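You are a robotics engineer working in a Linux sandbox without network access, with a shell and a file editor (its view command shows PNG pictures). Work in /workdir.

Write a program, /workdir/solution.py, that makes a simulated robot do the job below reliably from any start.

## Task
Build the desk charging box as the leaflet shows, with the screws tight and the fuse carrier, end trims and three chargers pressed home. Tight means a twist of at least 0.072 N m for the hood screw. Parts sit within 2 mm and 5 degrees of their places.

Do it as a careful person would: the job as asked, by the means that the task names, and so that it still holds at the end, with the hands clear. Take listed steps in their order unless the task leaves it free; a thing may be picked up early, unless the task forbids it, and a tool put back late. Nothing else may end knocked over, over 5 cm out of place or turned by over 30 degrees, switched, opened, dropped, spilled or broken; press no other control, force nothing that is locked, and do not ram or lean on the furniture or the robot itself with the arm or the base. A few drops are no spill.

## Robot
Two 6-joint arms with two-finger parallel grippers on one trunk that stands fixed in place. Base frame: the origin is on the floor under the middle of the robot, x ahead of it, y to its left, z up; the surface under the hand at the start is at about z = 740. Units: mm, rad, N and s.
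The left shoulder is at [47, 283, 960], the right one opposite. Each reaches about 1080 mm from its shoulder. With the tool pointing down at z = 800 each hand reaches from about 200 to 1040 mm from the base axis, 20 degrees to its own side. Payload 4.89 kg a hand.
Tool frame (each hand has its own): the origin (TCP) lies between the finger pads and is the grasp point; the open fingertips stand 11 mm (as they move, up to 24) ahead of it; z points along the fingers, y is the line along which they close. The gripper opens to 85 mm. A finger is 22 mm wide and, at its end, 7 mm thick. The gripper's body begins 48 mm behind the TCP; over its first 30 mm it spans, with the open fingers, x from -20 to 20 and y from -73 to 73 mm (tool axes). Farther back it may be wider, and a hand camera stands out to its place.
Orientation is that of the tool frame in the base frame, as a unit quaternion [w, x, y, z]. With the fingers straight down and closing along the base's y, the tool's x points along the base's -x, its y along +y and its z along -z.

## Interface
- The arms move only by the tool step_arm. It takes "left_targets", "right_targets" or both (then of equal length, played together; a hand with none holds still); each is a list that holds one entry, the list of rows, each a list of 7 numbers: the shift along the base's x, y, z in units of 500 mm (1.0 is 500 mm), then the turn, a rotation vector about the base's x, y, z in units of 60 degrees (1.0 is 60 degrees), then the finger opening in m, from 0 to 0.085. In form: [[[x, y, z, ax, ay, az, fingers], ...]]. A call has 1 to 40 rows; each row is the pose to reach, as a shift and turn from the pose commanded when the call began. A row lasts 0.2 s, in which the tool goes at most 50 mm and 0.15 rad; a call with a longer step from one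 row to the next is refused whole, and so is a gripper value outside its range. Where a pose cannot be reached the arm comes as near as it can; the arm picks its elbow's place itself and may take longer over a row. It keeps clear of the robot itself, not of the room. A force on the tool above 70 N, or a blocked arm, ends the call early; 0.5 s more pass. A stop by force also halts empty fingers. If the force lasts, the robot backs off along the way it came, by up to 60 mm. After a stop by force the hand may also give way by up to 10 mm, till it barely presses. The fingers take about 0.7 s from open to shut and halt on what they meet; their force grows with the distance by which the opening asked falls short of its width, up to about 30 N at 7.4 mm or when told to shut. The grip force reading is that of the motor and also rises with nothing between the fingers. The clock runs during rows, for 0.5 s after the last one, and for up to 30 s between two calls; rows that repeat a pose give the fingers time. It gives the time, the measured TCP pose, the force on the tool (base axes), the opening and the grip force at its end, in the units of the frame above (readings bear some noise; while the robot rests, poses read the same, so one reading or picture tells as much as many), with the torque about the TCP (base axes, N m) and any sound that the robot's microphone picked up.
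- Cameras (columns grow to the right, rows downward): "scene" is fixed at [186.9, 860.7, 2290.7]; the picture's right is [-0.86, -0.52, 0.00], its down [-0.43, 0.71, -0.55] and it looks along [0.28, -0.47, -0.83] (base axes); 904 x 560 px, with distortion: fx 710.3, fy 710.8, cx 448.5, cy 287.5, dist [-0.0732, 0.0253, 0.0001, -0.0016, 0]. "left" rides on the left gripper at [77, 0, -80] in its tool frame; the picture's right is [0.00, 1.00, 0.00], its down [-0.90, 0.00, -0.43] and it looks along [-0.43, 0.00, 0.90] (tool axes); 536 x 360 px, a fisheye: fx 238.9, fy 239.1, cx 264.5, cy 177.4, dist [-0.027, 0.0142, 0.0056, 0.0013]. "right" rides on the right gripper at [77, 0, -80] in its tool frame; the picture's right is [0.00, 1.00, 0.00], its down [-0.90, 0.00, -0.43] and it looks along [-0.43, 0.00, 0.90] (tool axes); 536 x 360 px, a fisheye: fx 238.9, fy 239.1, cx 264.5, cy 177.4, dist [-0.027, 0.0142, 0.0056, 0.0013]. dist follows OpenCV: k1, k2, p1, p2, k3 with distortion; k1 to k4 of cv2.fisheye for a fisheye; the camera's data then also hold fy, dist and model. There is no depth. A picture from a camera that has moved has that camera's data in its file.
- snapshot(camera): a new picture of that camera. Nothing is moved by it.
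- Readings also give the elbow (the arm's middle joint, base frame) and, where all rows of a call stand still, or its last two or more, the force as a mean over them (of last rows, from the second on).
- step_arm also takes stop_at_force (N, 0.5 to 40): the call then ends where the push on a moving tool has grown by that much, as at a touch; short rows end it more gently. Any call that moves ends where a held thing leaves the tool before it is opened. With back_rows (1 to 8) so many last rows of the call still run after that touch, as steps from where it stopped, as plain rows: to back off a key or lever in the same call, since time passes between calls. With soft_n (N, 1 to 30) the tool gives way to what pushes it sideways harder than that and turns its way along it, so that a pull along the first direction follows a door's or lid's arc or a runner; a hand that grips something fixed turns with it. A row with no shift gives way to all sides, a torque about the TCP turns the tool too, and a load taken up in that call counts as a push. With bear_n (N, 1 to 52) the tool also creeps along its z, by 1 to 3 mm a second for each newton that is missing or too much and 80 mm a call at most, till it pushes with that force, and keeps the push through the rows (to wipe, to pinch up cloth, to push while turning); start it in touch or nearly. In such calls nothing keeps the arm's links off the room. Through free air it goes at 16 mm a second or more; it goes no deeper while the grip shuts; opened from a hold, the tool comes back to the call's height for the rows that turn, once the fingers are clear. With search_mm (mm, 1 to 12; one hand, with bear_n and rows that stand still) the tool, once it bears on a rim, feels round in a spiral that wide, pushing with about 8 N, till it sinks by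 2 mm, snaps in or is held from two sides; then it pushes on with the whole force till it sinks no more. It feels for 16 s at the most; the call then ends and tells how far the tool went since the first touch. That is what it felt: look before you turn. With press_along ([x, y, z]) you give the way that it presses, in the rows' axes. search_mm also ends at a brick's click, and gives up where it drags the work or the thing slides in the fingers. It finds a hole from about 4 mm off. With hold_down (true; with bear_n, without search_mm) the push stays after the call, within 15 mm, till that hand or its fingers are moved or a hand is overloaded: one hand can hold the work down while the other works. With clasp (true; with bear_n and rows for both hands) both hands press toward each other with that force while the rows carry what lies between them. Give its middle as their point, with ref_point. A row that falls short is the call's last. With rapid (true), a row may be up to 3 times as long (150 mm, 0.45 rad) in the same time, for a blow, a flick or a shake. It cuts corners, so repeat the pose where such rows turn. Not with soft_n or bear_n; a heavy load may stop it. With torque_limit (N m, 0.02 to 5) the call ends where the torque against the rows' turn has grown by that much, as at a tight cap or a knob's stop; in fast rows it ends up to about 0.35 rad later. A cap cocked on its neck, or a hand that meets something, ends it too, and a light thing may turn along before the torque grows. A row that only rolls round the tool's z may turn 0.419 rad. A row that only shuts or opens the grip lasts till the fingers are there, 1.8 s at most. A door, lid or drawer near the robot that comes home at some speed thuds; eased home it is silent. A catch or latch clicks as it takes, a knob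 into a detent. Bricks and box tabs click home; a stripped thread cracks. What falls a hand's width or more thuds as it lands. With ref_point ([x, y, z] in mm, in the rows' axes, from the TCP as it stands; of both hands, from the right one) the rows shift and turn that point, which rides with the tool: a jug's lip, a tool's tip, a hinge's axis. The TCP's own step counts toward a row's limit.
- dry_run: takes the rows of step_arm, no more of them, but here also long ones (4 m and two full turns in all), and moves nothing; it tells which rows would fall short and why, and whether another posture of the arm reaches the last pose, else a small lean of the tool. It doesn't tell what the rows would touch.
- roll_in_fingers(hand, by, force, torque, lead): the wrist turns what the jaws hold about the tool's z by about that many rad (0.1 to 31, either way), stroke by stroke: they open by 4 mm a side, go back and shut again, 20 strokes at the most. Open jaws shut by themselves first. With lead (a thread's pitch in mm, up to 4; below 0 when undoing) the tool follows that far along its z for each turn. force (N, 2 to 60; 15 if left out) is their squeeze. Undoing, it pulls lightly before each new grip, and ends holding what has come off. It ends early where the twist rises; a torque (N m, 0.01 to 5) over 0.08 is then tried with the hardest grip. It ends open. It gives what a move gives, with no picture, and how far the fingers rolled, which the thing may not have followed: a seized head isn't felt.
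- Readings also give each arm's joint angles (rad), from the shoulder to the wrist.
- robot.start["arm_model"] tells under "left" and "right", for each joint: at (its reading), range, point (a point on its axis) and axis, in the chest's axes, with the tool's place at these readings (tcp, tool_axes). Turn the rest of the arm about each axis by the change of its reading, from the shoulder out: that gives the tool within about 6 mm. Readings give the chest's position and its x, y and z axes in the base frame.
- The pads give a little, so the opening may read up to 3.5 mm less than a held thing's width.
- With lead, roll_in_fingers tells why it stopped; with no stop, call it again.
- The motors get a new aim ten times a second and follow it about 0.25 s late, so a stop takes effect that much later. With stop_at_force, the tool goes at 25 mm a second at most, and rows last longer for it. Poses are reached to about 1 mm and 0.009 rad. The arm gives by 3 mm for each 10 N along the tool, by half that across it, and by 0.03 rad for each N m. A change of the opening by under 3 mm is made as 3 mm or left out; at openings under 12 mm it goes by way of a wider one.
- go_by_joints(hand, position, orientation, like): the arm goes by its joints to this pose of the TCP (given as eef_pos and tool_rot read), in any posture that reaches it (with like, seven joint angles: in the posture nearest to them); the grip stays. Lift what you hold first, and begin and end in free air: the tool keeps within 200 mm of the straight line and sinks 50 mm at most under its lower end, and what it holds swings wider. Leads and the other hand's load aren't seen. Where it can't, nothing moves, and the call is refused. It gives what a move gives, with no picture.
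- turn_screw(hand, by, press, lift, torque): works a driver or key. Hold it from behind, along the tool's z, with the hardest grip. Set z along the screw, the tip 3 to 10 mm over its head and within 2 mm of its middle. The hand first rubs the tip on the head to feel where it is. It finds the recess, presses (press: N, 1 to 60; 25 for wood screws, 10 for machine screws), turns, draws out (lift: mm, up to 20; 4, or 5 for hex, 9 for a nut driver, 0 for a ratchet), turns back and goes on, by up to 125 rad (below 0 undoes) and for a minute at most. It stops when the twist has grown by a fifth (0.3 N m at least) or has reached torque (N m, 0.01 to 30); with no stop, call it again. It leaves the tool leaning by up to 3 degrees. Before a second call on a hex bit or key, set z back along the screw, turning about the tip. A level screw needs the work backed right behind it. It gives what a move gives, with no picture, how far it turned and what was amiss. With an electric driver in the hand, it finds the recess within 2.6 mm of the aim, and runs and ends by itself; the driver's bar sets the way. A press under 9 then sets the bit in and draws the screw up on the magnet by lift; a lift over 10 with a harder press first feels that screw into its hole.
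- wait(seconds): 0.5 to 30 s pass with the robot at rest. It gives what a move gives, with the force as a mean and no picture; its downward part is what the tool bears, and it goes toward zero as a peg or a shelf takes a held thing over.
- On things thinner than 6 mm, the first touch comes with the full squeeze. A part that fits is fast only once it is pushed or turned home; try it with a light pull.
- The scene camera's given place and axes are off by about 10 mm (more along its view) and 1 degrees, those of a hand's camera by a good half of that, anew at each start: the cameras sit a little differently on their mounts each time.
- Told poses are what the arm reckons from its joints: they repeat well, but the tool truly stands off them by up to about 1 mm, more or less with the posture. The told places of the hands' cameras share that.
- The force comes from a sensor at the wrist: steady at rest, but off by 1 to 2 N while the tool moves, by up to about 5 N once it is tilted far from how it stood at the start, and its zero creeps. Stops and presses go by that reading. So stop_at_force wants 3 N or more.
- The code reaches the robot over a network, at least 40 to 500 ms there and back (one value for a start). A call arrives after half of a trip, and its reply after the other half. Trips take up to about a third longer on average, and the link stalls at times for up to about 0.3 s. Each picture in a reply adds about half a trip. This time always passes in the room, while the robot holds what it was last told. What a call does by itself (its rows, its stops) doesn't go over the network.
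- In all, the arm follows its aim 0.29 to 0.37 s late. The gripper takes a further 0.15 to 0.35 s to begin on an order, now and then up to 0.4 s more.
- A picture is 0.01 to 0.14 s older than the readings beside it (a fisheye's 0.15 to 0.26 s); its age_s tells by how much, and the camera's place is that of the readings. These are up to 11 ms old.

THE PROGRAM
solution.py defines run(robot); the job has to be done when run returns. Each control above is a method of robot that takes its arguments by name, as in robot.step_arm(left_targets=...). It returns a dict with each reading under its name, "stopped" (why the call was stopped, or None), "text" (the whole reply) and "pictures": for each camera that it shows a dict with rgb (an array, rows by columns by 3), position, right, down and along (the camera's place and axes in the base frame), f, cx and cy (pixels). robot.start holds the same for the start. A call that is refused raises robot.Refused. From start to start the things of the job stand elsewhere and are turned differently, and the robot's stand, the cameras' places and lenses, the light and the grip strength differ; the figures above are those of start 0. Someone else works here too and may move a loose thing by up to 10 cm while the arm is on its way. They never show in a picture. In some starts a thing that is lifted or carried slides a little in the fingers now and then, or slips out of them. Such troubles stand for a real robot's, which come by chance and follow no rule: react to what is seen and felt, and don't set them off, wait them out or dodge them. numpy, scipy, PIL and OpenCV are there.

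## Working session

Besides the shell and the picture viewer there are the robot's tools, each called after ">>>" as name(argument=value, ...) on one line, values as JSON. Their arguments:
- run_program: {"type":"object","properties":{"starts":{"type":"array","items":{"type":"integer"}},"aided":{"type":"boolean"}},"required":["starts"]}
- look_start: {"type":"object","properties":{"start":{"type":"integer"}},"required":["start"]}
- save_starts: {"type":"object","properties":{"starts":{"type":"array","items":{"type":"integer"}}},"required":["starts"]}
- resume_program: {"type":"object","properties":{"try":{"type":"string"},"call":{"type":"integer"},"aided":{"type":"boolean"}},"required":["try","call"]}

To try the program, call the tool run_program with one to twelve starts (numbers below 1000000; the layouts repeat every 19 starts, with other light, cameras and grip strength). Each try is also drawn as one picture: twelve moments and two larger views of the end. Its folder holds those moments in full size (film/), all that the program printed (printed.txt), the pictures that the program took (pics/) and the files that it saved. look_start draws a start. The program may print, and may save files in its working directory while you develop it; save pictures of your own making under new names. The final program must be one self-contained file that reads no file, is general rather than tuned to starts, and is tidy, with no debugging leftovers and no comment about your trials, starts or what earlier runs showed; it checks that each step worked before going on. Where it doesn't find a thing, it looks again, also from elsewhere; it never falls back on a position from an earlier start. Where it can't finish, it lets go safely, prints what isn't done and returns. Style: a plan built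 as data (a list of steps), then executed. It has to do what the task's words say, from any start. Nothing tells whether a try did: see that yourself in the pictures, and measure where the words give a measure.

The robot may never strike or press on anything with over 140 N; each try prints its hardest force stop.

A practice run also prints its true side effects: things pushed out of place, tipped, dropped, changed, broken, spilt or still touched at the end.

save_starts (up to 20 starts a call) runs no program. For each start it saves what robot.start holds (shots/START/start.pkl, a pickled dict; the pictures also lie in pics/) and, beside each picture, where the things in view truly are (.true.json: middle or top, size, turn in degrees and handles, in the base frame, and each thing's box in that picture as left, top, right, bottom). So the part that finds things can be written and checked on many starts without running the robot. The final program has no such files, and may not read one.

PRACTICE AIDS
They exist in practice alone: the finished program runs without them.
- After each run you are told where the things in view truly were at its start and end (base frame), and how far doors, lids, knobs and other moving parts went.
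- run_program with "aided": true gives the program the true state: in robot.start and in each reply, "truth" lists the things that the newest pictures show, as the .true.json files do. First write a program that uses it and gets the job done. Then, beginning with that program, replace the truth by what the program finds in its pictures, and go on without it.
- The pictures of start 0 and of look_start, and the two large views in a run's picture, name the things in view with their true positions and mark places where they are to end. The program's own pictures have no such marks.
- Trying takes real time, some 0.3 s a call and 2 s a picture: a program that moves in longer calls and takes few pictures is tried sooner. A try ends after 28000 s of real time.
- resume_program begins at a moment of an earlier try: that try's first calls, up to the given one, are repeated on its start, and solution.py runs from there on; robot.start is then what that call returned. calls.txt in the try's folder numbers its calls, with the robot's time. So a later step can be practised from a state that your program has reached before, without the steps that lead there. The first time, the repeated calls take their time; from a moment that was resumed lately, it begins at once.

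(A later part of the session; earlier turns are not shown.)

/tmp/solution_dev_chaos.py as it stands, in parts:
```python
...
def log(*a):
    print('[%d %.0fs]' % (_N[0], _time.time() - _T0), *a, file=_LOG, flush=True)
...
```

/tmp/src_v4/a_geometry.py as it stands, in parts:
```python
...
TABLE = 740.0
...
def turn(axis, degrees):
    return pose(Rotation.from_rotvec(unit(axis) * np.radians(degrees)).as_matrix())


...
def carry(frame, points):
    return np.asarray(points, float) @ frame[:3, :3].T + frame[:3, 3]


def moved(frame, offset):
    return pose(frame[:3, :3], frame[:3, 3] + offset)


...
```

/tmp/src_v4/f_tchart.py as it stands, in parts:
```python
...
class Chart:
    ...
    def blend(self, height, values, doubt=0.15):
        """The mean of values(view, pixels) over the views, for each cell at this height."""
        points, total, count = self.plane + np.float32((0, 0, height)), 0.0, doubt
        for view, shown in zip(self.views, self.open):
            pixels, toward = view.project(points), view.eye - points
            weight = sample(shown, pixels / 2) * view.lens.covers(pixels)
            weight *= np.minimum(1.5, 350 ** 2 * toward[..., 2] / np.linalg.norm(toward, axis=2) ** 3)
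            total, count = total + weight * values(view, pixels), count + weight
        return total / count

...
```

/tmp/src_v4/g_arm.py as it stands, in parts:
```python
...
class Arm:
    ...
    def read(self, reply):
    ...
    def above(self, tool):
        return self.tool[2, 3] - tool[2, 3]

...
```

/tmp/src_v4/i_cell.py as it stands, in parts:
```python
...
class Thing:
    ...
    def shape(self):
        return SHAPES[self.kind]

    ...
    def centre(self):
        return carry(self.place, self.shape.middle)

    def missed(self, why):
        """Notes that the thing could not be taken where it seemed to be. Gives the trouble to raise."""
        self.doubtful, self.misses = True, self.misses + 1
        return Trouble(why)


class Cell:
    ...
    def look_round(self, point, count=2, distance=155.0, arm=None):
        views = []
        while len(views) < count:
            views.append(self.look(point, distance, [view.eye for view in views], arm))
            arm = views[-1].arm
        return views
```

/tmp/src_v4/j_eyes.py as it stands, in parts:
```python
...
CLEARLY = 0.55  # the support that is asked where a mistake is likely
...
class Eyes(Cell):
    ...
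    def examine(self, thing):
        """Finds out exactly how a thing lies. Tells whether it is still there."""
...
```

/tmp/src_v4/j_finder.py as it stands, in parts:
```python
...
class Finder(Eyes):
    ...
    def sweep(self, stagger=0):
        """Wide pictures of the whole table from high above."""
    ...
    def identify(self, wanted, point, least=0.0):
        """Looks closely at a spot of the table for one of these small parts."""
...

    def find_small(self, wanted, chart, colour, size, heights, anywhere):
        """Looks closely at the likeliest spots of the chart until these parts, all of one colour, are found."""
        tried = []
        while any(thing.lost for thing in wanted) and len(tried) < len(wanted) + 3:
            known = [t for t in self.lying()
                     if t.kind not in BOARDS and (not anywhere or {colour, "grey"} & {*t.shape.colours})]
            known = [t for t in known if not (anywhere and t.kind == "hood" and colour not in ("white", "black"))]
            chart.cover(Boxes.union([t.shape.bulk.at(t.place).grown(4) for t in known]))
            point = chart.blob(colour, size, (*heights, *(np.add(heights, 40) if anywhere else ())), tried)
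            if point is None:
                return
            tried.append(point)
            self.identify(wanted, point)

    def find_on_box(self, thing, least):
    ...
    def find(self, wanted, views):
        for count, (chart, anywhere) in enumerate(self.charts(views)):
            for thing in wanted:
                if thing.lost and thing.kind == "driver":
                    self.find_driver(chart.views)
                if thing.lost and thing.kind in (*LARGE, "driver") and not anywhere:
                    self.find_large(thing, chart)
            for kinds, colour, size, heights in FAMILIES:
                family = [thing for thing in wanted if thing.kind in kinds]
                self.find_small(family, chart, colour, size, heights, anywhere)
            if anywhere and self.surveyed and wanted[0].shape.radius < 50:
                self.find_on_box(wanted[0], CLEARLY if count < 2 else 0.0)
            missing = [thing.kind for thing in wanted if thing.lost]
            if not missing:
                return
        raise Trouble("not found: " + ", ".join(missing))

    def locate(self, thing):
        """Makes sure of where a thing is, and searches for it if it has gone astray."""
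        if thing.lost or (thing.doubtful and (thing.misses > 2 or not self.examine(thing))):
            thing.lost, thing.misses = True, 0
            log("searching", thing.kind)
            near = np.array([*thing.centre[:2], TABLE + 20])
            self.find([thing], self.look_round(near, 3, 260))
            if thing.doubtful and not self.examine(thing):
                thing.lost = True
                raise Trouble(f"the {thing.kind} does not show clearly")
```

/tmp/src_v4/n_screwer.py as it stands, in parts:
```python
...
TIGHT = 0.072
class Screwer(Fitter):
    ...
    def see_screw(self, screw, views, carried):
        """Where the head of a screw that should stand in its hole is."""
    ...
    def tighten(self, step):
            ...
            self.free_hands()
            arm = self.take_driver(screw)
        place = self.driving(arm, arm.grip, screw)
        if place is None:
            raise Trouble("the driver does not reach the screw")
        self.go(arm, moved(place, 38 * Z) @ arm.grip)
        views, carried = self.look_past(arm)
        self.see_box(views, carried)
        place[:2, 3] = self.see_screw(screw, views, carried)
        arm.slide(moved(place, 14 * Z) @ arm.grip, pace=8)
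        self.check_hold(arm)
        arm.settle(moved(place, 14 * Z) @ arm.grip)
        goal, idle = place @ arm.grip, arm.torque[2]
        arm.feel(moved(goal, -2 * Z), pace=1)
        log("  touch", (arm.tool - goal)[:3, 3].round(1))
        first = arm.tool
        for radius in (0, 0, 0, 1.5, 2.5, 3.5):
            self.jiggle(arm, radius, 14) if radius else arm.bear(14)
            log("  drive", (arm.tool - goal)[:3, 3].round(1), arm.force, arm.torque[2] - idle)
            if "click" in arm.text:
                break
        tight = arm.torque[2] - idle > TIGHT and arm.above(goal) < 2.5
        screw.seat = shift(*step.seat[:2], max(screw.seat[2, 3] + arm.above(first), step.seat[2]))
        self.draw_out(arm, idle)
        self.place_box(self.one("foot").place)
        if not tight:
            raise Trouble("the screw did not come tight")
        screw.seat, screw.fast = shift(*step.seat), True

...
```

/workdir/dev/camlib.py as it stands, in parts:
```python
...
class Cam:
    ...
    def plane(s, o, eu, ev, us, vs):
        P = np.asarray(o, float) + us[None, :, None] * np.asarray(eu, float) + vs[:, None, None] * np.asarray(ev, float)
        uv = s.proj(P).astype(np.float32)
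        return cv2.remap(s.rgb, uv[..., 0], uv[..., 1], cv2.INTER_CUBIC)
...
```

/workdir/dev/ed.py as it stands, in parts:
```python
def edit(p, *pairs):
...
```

```bash
cd /workdir; cat > /tmp/e1.py <<'E'
exec(open('/workdir/dev/ed.py').read())
edit('src/f_tchart.py',
 ("points, total, count = self.plane + np.float32((0, 0, height)), 0.0, doubt",
  "points, total, count = self.plane + np.float32((0, 0, height)), np.zeros(self.plane.shape[:2]), doubt"))
edit('src/j_finder.py',
 ("def find_small(self, wanted, chart, colour, size, heights, anywhere):",
  "def find_small(self, wanted, chart, colour, size, heights, anywhere, least):"),
 ("            self.identify(wanted, point)\n", "            self.identify(wanted, point, least)\n"),
 ("""                self.find_small(family, chart, colour, size, heights, anywhere)
""",
  """                least = CLEARLY if colour == "white" and count < 4 else 0.0     # bare table may pass for white
                self.find_small(family, chart, colour, size, heights, anywhere, least)
"""),
 ("""        if thing.lost or (thing.doubtful and (thing.misses > 2 or not self.examine(thing))):
            thing.lost, thing.misses = True, 0
            log("searching", thing.kind)
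            near = np.array([*thing.centre[:2], TABLE + 20])
            self.find([thing], self.look_round(near, 3, 260))
""",
  """        try:
            astray = thing.lost or (thing.doubtful and (thing.misses > 2 or not self.examine(thing)))
        except NoWay:
            raise thing.missed(f"there is no place from which to see the {thing.kind}") from None
        if astray:
            thing.lost, thing.misses = True, 0
            log("searching", thing.kind)
            try:
                views = self.look_round(np.array([*thing.centre[:2], TABLE + 20]), 3, 260)
            except NoWay:
                views = self.sweep()
            self.find([thing], views)
"""))
edit('src/n_screwer.py',
 ("""        place[:2, 3] = self.see_screw(screw, views, carried)
        arm.slide""",
  """        place[:2, 3] = self.see_screw(screw, views, carried)
        if self.troubles > 1:   # the aim may be off the same way each time
            place = moved(place, carry(turn(Z, 137 * self.troubles), 1.2 * X))
        arm.slide"""),
 ("""            if "click" in arm.text:
                break
        tight = arm.torque[2] - idle > TIGHT and arm.above(goal) < 2.5
""",
  """            if "click" in arm.text or arm.above(goal) < -2.5:
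                break
        tight = arm.torque[2] - idle > TIGHT and abs(arm.above(goal)) < 2.5
"""))
E
python3 /tmp/e1.py; diff -r /tmp/src_v4 src; grep -n "class NoWay" -B4 -A3 src/*.py; grep -n "NoWay" src/*.py; cat src/k_hands.py
```

```text
diff -r /tmp/src_v4/f_tchart.py src/f_tchart.py
61c61
<         points, total, count = self.plane + np.float32((0, 0, height)), 0.0, doubt
---
>         points, total, count = self.plane + np.float32((0, 0, height)), np.zeros(self.plane.shape[:2]), doubt
diff -r /tmp/src_v4/j_finder.py src/j_finder.py
161c161
<     def find_small(self, wanted, chart, colour, size, heights, anywhere):
---
>     def find_small(self, wanted, chart, colour, size, heights, anywhere, least):
173c173
<             self.identify(wanted, point)
---
>             self.identify(wanted, point, least)
203c203,204
<                 self.find_small(family, chart, colour, size, heights, anywhere)
---
>                 least = CLEARLY if colour == "white" and count < 4 else 0.0     # bare table may pass for white
>                 self.find_small(family, chart, colour, size, heights, anywhere, least)
213c214,218
<         if thing.lost or (thing.doubtful and (thing.misses > 2 or not self.examine(thing))):
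---
>         try:
>             astray = thing.lost or (thing.doubtful and (thing.misses > 2 or not self.examine(thing)))
>         except NoWay:
>             raise thing.missed(f"there is no place from which to see the {thing.kind}") from None
>         if astray:
216,217c221,225
<             near = np.array([*thing.centre[:2], TABLE + 20])
<             self.find([thing], self.look_round(near, 3, 260))
---
>             try:
>                 views = self.look_round(np.array([*thing.centre[:2], TABLE + 20]), 3, 260)
>             except NoWay:
>                 views = self.sweep()
>             self.find([thing], views)
diff -r /tmp/src_v4/n_screwer.py src/n_screwer.py
133a134,135
>         if self.troubles > 1:   # the aim may be off the same way each time
>             place = moved(place, carry(turn(Z, 137 * self.troubles), 1.2 * X))
144c146
<             if "click" in arm.text:
---
>             if "click" in arm.text or arm.above(goal) < -2.5:
146c148
<         tight = arm.torque[2] - idle > TIGHT and arm.above(goal) < 2.5
---
>         tight = arm.torque[2] - idle > TIGHT and abs(arm.above(goal)) < 2.5
src/a_geometry.py-22-class Trouble(Exception):
src/a_geometry.py-23-    """A step did not work out."""
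src/a_geometry.py-24-
src/a_geometry.py-25-
src/a_geometry.py:26:class NoWay(Trouble):
src/a_geometry.py-27-    """An arm has no clear way to its goal."""
src/a_geometry.py-28-
src/a_geometry.py-29-
src/a_geometry.py:26:class NoWay(Trouble):
src/i_cell.py:143:                raise NoWay(f"no clear way for the {arm.name} arm")
src/i_cell.py:211:        raise NoWay("there is no place to look from")
src/j_finder.py:42:                with contextlib.suppress(NoWay):
src/j_finder.py:50:            with contextlib.suppress(NoWay):
src/j_finder.py:148:        with contextlib.suppress(NoWay):
src/j_finder.py:216:        except NoWay:
src/j_finder.py:223:            except NoWay:
src/k_hands.py:229:                with contextlib.suppress(NoWay):
src/m_fitter.py:52:        with contextlib.suppress(NoWay):


# ---------------------------------------------------------------- taking, handing over and setting down

IN_FINGERS = (4, 0.2, 4, 0.01, 0.1, 0.01)
HELD_FIRMLY = (2, 0.1, 0.03, 0.004, 0.002, 0.004)
ATTITUDES = np.array([pose(rotation) for rotation in Rotation.random(1500, random_state=0).as_matrix()])


@dataclass(eq=False)
class Pick:
    arm: Arm
    grasp: Grasp
    play: float                 # how far each finger stands off while the hand is open
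    cost: float
    target: np.ndarray = None   # where the thing is to be set down


def awkwardness(arm, tool):
    joints = arm.solve(tool)
    return (180 - tilt(tool)) / 90 + 0.05 * abs(joints[5]) + 0.3 * (abs(joints[5]) > 2.7) + max(0.0, 0.4 - joints[2])


def cheapest(picks):
    return sorted((pick for pick in picks if pick), key=lambda pick: pick.cost)


class Hands(Finder):
    """Picks things up, passes them from hand to hand and sets them down."""

    def whim(self, arm):
        """An extra cost that makes a step which keeps failing try the other hand and other grasps."""
        return (self.troubles > 1) * (1.5 * (arm is self.arms[self.troubles % 2]) + 0.3 * self.rng.random())

    def pick_with(self, arm, grasp, place, obstacles):
        """The way to take a thing that lies at this place with this grasp, or None."""
        tool = place @ grasp.tool
        ways = tool, back(tool, 35), moved(tool, 20 * Z)
        if tilt(tool) < 105 or not all(self.posture_fits(arm, way, obstacles) for way in ways):
            return None
        for play in (7.0, 4.5, 3.0):
            room = swept_hand(grasp.width, play).at(moved(tool, grasp.grounded * 1.5 * Z)).clearance(obstacles, 5)
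            if room > 1.5 - 0.15 * self.troubles * grasp.rough:
                tightness = (7 - play) / 12 + (5 - room) / 12
                return Pick(arm, grasp, play, grasp.cost + awkwardness(arm, tool) + tightness + self.whim(arm))
        return None

    def hold_with(self, arm, grasp, target, obstacles):
        """The way to set a thing down at the target with this grasp, or None."""
        tool = target @ grasp.tool
        ways = tool, moved(tool, 45 * Z), back(tool, 35)
        if tilt(tool) < 105 or not all(self.posture_fits(arm, way, obstacles) for way in ways):
            return None
        for play in (4.0, 2.5):
            if swept_hand(grasp.width, play).at(tool).clearance(obstacles, 5) > 1.2:
                return Pick(arm, grasp, play, grasp.cost + awkwardness(arm, tool) + (4 - play) / 10, target)
        return None

    def picks(self, thing, obstacles=None):
        obstacles = obstacles or self.obstacles(thing)

        def usable(grasps):
            return cheapest(self.pick_with(arm, grasp, thing.place, obstacles) for arm in self.arms for grasp in grasps)

        if thing.kind == "screw":
            return usable(screw_grasps(thing.place)) or usable(pinches(thing.place))
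        return usable(grasps_of(thing.kind)) or usable(nips(thing.shape, thing.place) if thing.kind in BARS else [])

    def holds(self, thing, ways):
        """Of these pairs of grasp and target, those that a hand can manage."""
        obstacles = self.obstacles(thing)
        return cheapest(self.hold_with(arm, grasp, target, obstacles) for arm in self.arms for grasp, target in ways)

    def close_on(self, thing, pick):
        arm, grasp = pick.arm, pick.grasp
        tool = thing.place @ grasp.tool
        nearest = carry(inverse(tool) @ thing.place, thing.shape.bulk.corners())[..., 2].min()
        near = back(tool, min(max(0.0, finger_reach(grasp.width) - nearest) + 6, gap(arm.tool, tool)[0]))
        stopped = arm.slide(near)
        if not stopped:
            arm.settle(near, tool[:3, 2], 0.5 if thing.kind == "screw" else 0.8)
            stopped = arm.feel(back(tool, -6.0 * grasp.grounded), pace=1.5 if thing.kind == "screw" else 5)
        if stopped and -(inverse(tool) @ arm.tool)[2, 3] > (4.5 if grasp.grounded else 2.5):
            self.back_out(arm, 45)
            raise thing.missed(f"the fingers met something on their way to the {thing.kind}")
        if grasp.grounded:
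            arm.bear(8)
        off = (inverse(tool) @ arm.tool)[:3, 3]
        arm.fingers(0)
        width = arm.opening + 1 if grasp.rough else grasp.width
        if not arm.holds(width):
            arm.fingers(grasp.width + 2 * pick.play)
            self.back_out(arm, 45)
            raise thing.missed(f"the fingers did not close on the {thing.kind}")
        arm.held, arm.grip, arm.width = thing, grasp.tool @ shift(off[0], 0, off[2]), width
        thing.seat, thing.fast, thing.misses = None, False, 0

    def take(self, thing, pick):
        arm = pick.arm
        log("take", thing.kind, arm.name, pick.grasp.width, desc(pick.grasp.tool), pick.play)
        arm.asked = min(OPEN, pick.grasp.width + 2 * pick.play)
        tool, obstacles = thing.place @ pick.grasp.tool, self.obstacles(thing)
        ways = (35,) if thing.kind == "screw" else (65, 50, 35)
        self.go(arm, next(back(tool, d) for d in ways if d == 35 or self.posture_fits(arm, back(tool, d), obstacles)))
        self.confirm(thing, self.picture(arm))
        self.close_on(thing, pick)
        self.lift(arm, 75 if thing.kind == "driver" else 35)
        if not pick.grasp.rough:
            self.check_hold(arm)

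    def lift(self, arm, height):
        joints = self.raised(arm, arm.tool, arm.tool[2, 3] + height)
        if joints is not None:
            arm.slide(arm.forward(joints), pace=15)

    def check_hold(self, arm, view=None):
        """Makes sure that the thing is still in the fingers, and finds how it sits there."""
        thing, view = arm.held, view or self.picture(arm)
        place, pads = view.tool @ inverse(arm.grip), view.tool @ shift(z=finger_reach(arm.width) - 10)
        if thing.kind == "screw":
            seen = glints(carry(place, (0, 0, 8)), 14, [view], None)
            score, place = fit_screw(place, seen, (2, 0.2, 0.3, 0.002, 0.002, 0.002), view.tool)
        elif thing.kind == "driver":
            moves = displacements(pads, steps(6, 2), [0], steps(12, 1.5) + 3, Y, steps(6, 1.5))
            score, place = hunt(thing.shape, place, [view], None, moves, (4, 2, 4, 0.03, 0.1, 0.03), view.tool)
        elif thing.kind in BARS:
            return
        else:
            moves = displacements(pads, steps(9, 1.5), [0], steps(9, 1.5) + 3, Y, steps(12, 4))
            firm = refine(thing.shape, place, [view], None, HELD_FIRMLY, view.tool, (4, 3, 2, 1.5))
            score, place = hunt(thing.shape, place, [view], None, moves, IN_FINGERS, view.tool)
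            log("  firm %.2f free %.2f" % (support(thing.shape, firm, [view]), score), rel(firm, place))
            if score < 1.12 * support(thing.shape, firm, [view]) + 0.02:
                score, place = support(thing.shape, firm, [view]), firm
            if score < 0.45 and thing.shape.radius < 50:
                self.check_far_slide(arm, view, score)
        log("  in hand %.2f" % score, rel(view.tool @ inverse(arm.grip), place))
        if score > 0.3:
            arm.grip = inverse(place) @ view.tool

    def check_far_slide(self, arm, view, score):
        """Gives up a hold if the thing shows much better far from where it should sit in the fingers."""
        thing, meant = arm.held, view.tool @ inverse(arm.grip)
        pads = view.tool @ shift(z=finger_reach(arm.width) - 10)
        moves = displacements(pads, steps(6, 2), [0], steps(16, 2), Y, steps(24, 6))
        slid = [about(view.tool, shift(x)) @ meant for x in steps(36, 12)]
        better, place = max((hunt(thing.shape, way, [view], None, moves, IN_FINGERS, view.tool) for way in slid),
                            key=lambda pair: pair[0])
        log("  far slide %.2f" % better, rel(meant, place))
        if better > max(0.33, 1.3 * score):
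            arm.grip = inverse(place) @ view.tool
            raise Trouble(f"the {thing.kind} has slid far in the fingers")
        if better < 0.3 * 0.85 ** self.troubles:
            raise Trouble(f"the {thing.kind} does not show in the fingers")

    def let_go(self, arm, play):
        thing, arm.held = arm.held, None
        thing.place, thing.doubtful = arm.tool @ inverse(arm.grip), True
        arm.fingers(arm.width + 2 * play)
        self.back_out(arm, 40)

    def back_out(self, arm, distance):
        for way in (distance, 0.75 * distance, 0.5 * distance):
            if arm.solve(back(arm.tool, way)) is not None:
                return arm.slide(back(arm.tool, way), pace=20)
        return self.lift(arm, distance)

    # ---- from hand to hand

    def meeting(self, thing, giver, grasp, taker):
        """A pose of the thing at which both hands can hold it, or None."""
        held, wanted = grasp.tool, taker.grasp.tool
        giving = Boxes.union([hand_boxes(grasp.width), swept_hand(grasp.width, 4)]).at(held)
        if giving.clearance(swept_hand(taker.grasp.width, 5).at(wanted), 5) < 1.5:
            return None
        obstacles, trials = self.obstacles(thing), []
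        pointing = np.array([(ATTITUDES @ tool)[:, :3, 2] for tool in (held, wanted)])
        facing = (pointing[0] - pointing[1])[:, 1] * giver.sign
        front = carry(self.table[0], (self.table[1][0], 0, 0))[0]
        spots = (front + 170, 0, 930), (front + 170, 0, 1010), (min(front + 280, 640), 0, 1000)
        for attitude, spot in itertools.product(ATTITUDES[(pointing[..., 2].max(0) < 0.42) & (facing > -0.2)], spots):
            place = moved(attitude, spot) @ shift(*-thing.shape.middle)
            tools = (giver, place @ held), (taker.arm, place @ wanted)
            postures = [arm.solve(tool) for arm, tool in tools]
            if all(joints is not None for joints in postures):
                cost = sum(((180 - tilt(tool)) / 90) ** 2 + 0.3 * (joints[4] - np.pi / 2) ** 2 + 0.03 * joints[5] ** 2
                           for (_, tool), joints in zip(tools, postures))
                trials.append((cost + spot[2] / 500, place, tools, postures))
        for _, place, tools, postures in sorted(trials, key=lambda trial: trial[0])[:60]:
            links = [arm.links(joints) for (arm, _), joints in zip(tools, postures)]
            hands = [hand_boxes(OPEN).at(tool) for _, tool in tools]
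            if (links[0].clearance(links[1], 60) > 45
                    and all(a.clearance(b, 30) > 20 for a, b in zip(links, hands[::-1]))
                    and Boxes.union([*hands, thing.shape.bulk.at(place)]).clearance(obstacles) > 25
                    and all(self.posture_fits(arm, back(tool, d), obstacles, 20)
                            for arm, tool in tools for d in (0, 80))):
                return place
        return None

    def feel_head(self, arm, screw, grasp):
        """Touches the head of a screw that the other hand holds out, as a camera tells its depth too roughly."""
        tool = screw.place @ grasp.tool
        touching = back(tool, SCREW_LENGTH - HEAD_HELD_FROM + finger_reach(0) - finger_reach(HEAD))
        arm.asked = 0.0
        self.go(arm, back(tool, 25), alone=False)
        arm.slide(back(touching, 5), pace=8)
        if not arm.feel(back(touching, -8), pace=0.7):
            self.back_out(arm, 45)
            raise Trouble("the other hand does not find the screw's head")
        log("  head felt", (inverse(touching) @ arm.tool)[:3, 3].round(1))
        screw.place = screw.place @ shift(z=-(inverse(touching) @ arm.tool)[2, 3])
        self.back_out(arm, 8)

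    def hand_over(self, giver, taker, place):
        thing, arm = giver.held, taker.arm
        log("hand over to", taker.grasp.width, desc(taker.grasp.tool), "at", desc(place))
        self.go(giver, place @ giver.grip)
        self.check_hold(giver)
        thing.place = giver.tool @ inverse(giver.grip)
        tool, views = thing.place @ taker.grasp.tool, []
        if thing.kind == "screw":
            self.feel_head(arm, thing, taker.grasp)
            arm.fingers(HEAD + 10)
            score, seen = fit_screw(thing.place, glints(thing.centre, 14, [self.picture(arm)], None),
                                    (3, 3, 0.01, 0.01, 0.01, 0.01), thing.place, (2, 1.2, 0.5, 0.1))
        else:
            arm.asked = min(OPEN, taker.grasp.width + 10)
            for roll in (-50 * np.sign(arm.solve(tool)[5] + 1e-6), 0):
                with contextlib.suppress(NoWay):
                    self.go(arm, back(tool, 60) @ turn(Z, roll), alone=False)
                    views.append(self.picture(arm))
            score, seen = self.adjust(thing, views, None, (3, 3, 3, 0.03, 0.03, 0.03))
        log("  taker sees %.2f" % score, rel(thing.place, seen))
        if score < 0.3 * 0.8 ** self.troubles or gap(arm.tool, tool)[0] > 70:
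            raise Trouble(f"the other hand does not get at the {thing.kind}")
        thing.place = seen
        self.close_on(thing, Pick(arm, taker.grasp, 5.0, 0.0))
        giver.held = None
        giver.fingers(giver.width + 8)
        self.back_out(giver, 70)
        self.check_hold(arm)

    # ---- getting a thing into the right hold

    def present_hold(self, arm, target):
        """The way to set the held thing down at the target as it now sits in the fingers, or None."""
        return self.hold_with(arm, Grasp(arm.grip, arm.width, 0.0), target, self.obstacles(arm.held))

    def fetch(self, thing, holds):
        """Gets the thing into a hand by one of these holds. Gives that hold."""
        if not holds:
            raise Trouble(f"no hand has room to set the {thing.kind} in its place")
        arm = self.holder(thing)
        if arm is not None and self.troubles < 2:
            for hold in holds:
                if (hold.arm is arm and arm.holds(hold.grasp.width) and max(gap(hold.grasp.tool, arm.grip)) < 10
                        and self.present_hold(arm, hold.target)):
                    return hold
        self.free_hands()
        for _ in range(4):
            self.locate(thing)
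            obstacles = self.obstacles(thing)
            direct = [(self.pick_with(hold.arm, hold.grasp, thing.place, obstacles), hold) for hold in holds]
            direct = [(pick, hold) for pick, hold in direct if pick]
            if direct:
                pick, hold = min(direct, key=lambda pair: pair[0].cost + pair[1].cost)
                self.take(thing, pick)
                return hold
            picks = self.picks(thing)
            pairs = [(pick, hold) for pick in picks[:80] for hold in holds[:60]
                     if pick.arm is not hold.arm and not pick.grasp.rough and not hold.grasp.grounded]
            for pick, hold in sorted(pairs, key=lambda pair: pair[0].cost + pair[1].cost)[:1500]:
                place = self.meeting(thing, pick.arm, pick.grasp, hold)
                if place is not None:
                    self.take(thing, pick)
                    self.hand_over(pick.arm, hold, place)
                    return hold
            self.free_up(thing, picks)
        raise Trouble(f"the {thing.kind} cannot be got into a useful hold")

    def free_up(self, thing, picks):
        """Moves the thing to a free spot or, where no finger gets at it, moves a part that is in the way."""
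        if not picks:
            near = sorted((other for other in self.lying(thing) if other.seat is None and other.kind in PARTS),
                          key=lambda other: other.shape.bulk.at(other.place).distances(thing.centre).min())[:3]
            blocker = next((other for other in near if self.picks(thing, self.obstacles(thing, other))), None)
            if blocker is None:
                return self.drag(thing)
            self.locate(blocker)
            thing, picks = blocker, self.picks(blocker)
        for pick in picks[:12]:
            if self.parking(thing, pick.arm, pick.grasp):
                self.take(thing, pick)
                return self.set_aside(pick.arm)
        raise Trouble(f"there is no way to move the {thing.kind} aside")

    def ways_out(self, thing):
        """Straight ways along the table that take a thing's middle farther from what stands round it, best first."""
        obstacles, bulk = self.obstacles(thing), thing.shape.bulk.at(thing.place)
        walls = obstacles.only(obstacles.corners()[..., 2].max(1) > bulk.bottom() + 4)
        least, enough = min(bulk.clearance(walls), 2) - 1, 26 + max((thing.shape.high - thing.shape.low)[1:]) / 2
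        frame, xs, ys = self.table

        def room(way):
            return min(walls.distances(thing.centre + way).min(), enough) - np.linalg.norm(way) / 20

        def is_open(way):
            x, y, _ = carry(inverse(frame), thing.centre + way)
            return (xs[0] + 50 < x < xs[1] and ys[0] < y < ys[1] - 50
                    and all(bulk.at(shift(*way * share)).clearance(walls) > least for share in np.linspace(0.1, 1, 10)))

        ways = [length * turn(Z, heading(thing.place) + yaw)[:3, 0]
                for length in (10, 20, 40, 80, 160, 240) for yaw in range(0, 360, 15)]
        return [way for way in sorted(ways, key=room, reverse=True) if room(way) > room(0 * X) + 2 and is_open(way)]

    def drag(self, thing):
        """Draws a thing that the fingers cannot get round into the open, with the shut fingertips on its top."""
        obstacles, above = self.obstacles(thing), thing.centre + np.arange(40)[:, None] * Z
        top = above[thing.shape.bulk.at(thing.place).distances(above).min(1) < 0.5][-1]
        ways = [] if self.over_foot(thing) else self.ways_out(thing)[:12]
        for way, ahead, yaw in itertools.product(ways, (0, 4), range(0, 360, 30)):
            start = flat(*top + ahead * unit(way) + finger_reach(0) * Z, heading(thing.place) + yaw) @ DOWN
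            tools = [moved(start, 30 * Z), *[moved(start, way * share) for share in np.linspace(0, 1, 8)]]
            if all(hand_boxes(0).at(tool).clearance(obstacles, 5) > 1.5 for tool in tools):
                for arm in self.watchers(top):
                    if all(self.posture_fits(arm, tool, obstacles) for tool in tools):
                        return self.draw_along(thing, arm, start, way)
        raise thing.missed(f"the fingers do not get at the {thing.kind}")

    def draw_along(self, thing, arm, start, way):
        log("drag", thing.kind, arm.name, way.round(1), desc(start))
        arm.asked, thing.doubtful = 0.0, True
        self.go(arm, moved(start, 30 * Z))
        self.confirm(thing, self.picture(arm))
        if arm.feel(moved(start, -6 * Z)) and abs(arm.above(start)) < 6:
            end = moved(arm.tool, way)
            arm.bear(8, [arm.tool, *arm.line(arm.tool, end, 4 + np.linalg.norm(way) / 20), end])
            thing.place, thing.lost = moved(thing.place, way / 2), True
        self.back_out(arm, 40)

    def parking(self, thing, arm, grasp):
        """A hold that lays the thing on a free part of the table, upright if that can be, or None."""
        obstacles = self.obstacles(thing)
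        standing = obstacles.only(obstacles.corners()[..., 2].max(1) > TABLE + 1)
        frame, xs, ys = self.table
        spots = grid(np.arange(xs[0] + 70, xs[1], 30), np.arange(ys[0] + 50, ys[1] - 70, 30), [TABLE + 10])
        spots = carry(frame, spots.reshape(-1, 3))
        room = standing.distances(spots).min(1)
        handy = np.linalg.norm(spots - (560, -300 * arm.sign, TABLE), axis=1) + 4 * np.maximum(0, 110 - room)
        spots = spots[room > 65][np.argsort(handy[room > 65])]
        if thing.kind == "screw" or abs(grasp.tool[:3, 1]).max() < 0.99:
            rests = [DOWN @ inverse(grasp.tool)]
        else:
            rests = sorted(map(pose, CUBE_TURNS), key=lambda rest: 30 * (tilt(rest) > 1) - tilt(rest @ grasp.tool))
            rests = [rest for rest in rests if tilt(rest @ grasp.tool) > 115
                     and abs(rest[2, :3]) @ (thing.shape.high - thing.shape.low) < 60]
        for rest, spot, yaw in itertools.product(rests[:8], spots[:40:2], (0, 90, -90, 180)):
            target = turn(Z, yaw - heading(rest @ grasp.tool @ inverse(DOWN))) @ pose(rest[:3, :3])
            corners = thing.shape.bulk.at(target).corners().reshape(-1, 3)
            fingertips = finger_boxes(grasp.width).at(target @ grasp.tool).bottom() - 2
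            target[:3, 3] = (*(spot - corners.mean(0))[:2], TABLE - min(corners[:, 2].min(), fingertips))
            if thing.shape.bulk.at(target).clearance(standing, 40) > 35:
                hold = self.hold_with(arm, grasp, target, obstacles)
                if hold:
                    return hold
        return None

    def free_hands(self):
        for arm in self.arms:
            if arm.held is not None:
                self.set_aside(arm)

    def set_aside(self, arm):
        thing = arm.held
        hold = self.parking(thing, arm, Grasp(arm.grip, arm.width, 0.0))
        if hold is None:
            raise Trouble(f"there is no free spot for the {thing.kind}")
        log("set aside", thing.kind, desc(hold.target))
        tool = hold.target @ arm.grip
        self.go(arm, moved(tool, 30 * Z))
        if not arm.feel(moved(tool, 8 * Z), pace=5):
            arm.feel(moved(tool, -8 * Z), pace=1)
        self.let_go(arm, hold.play)

    def put_down(self, arm):
        """Lowers a held thing onto whatever is under it and lets go."""
        if arm.held is not None:
            arm.feel(moved(arm.tool, (TABLE - arm.load().at(arm.tool).bottom() - 8) * Z), pace=2)
            self.let_go(arm, 5.0)
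```

```bash
cd /workdir; python3 dev/final.py && cp solution.py dev/final_v3.py; awk 'length>120' solution.py | wc -l
```

```text
3032 lines
0
```

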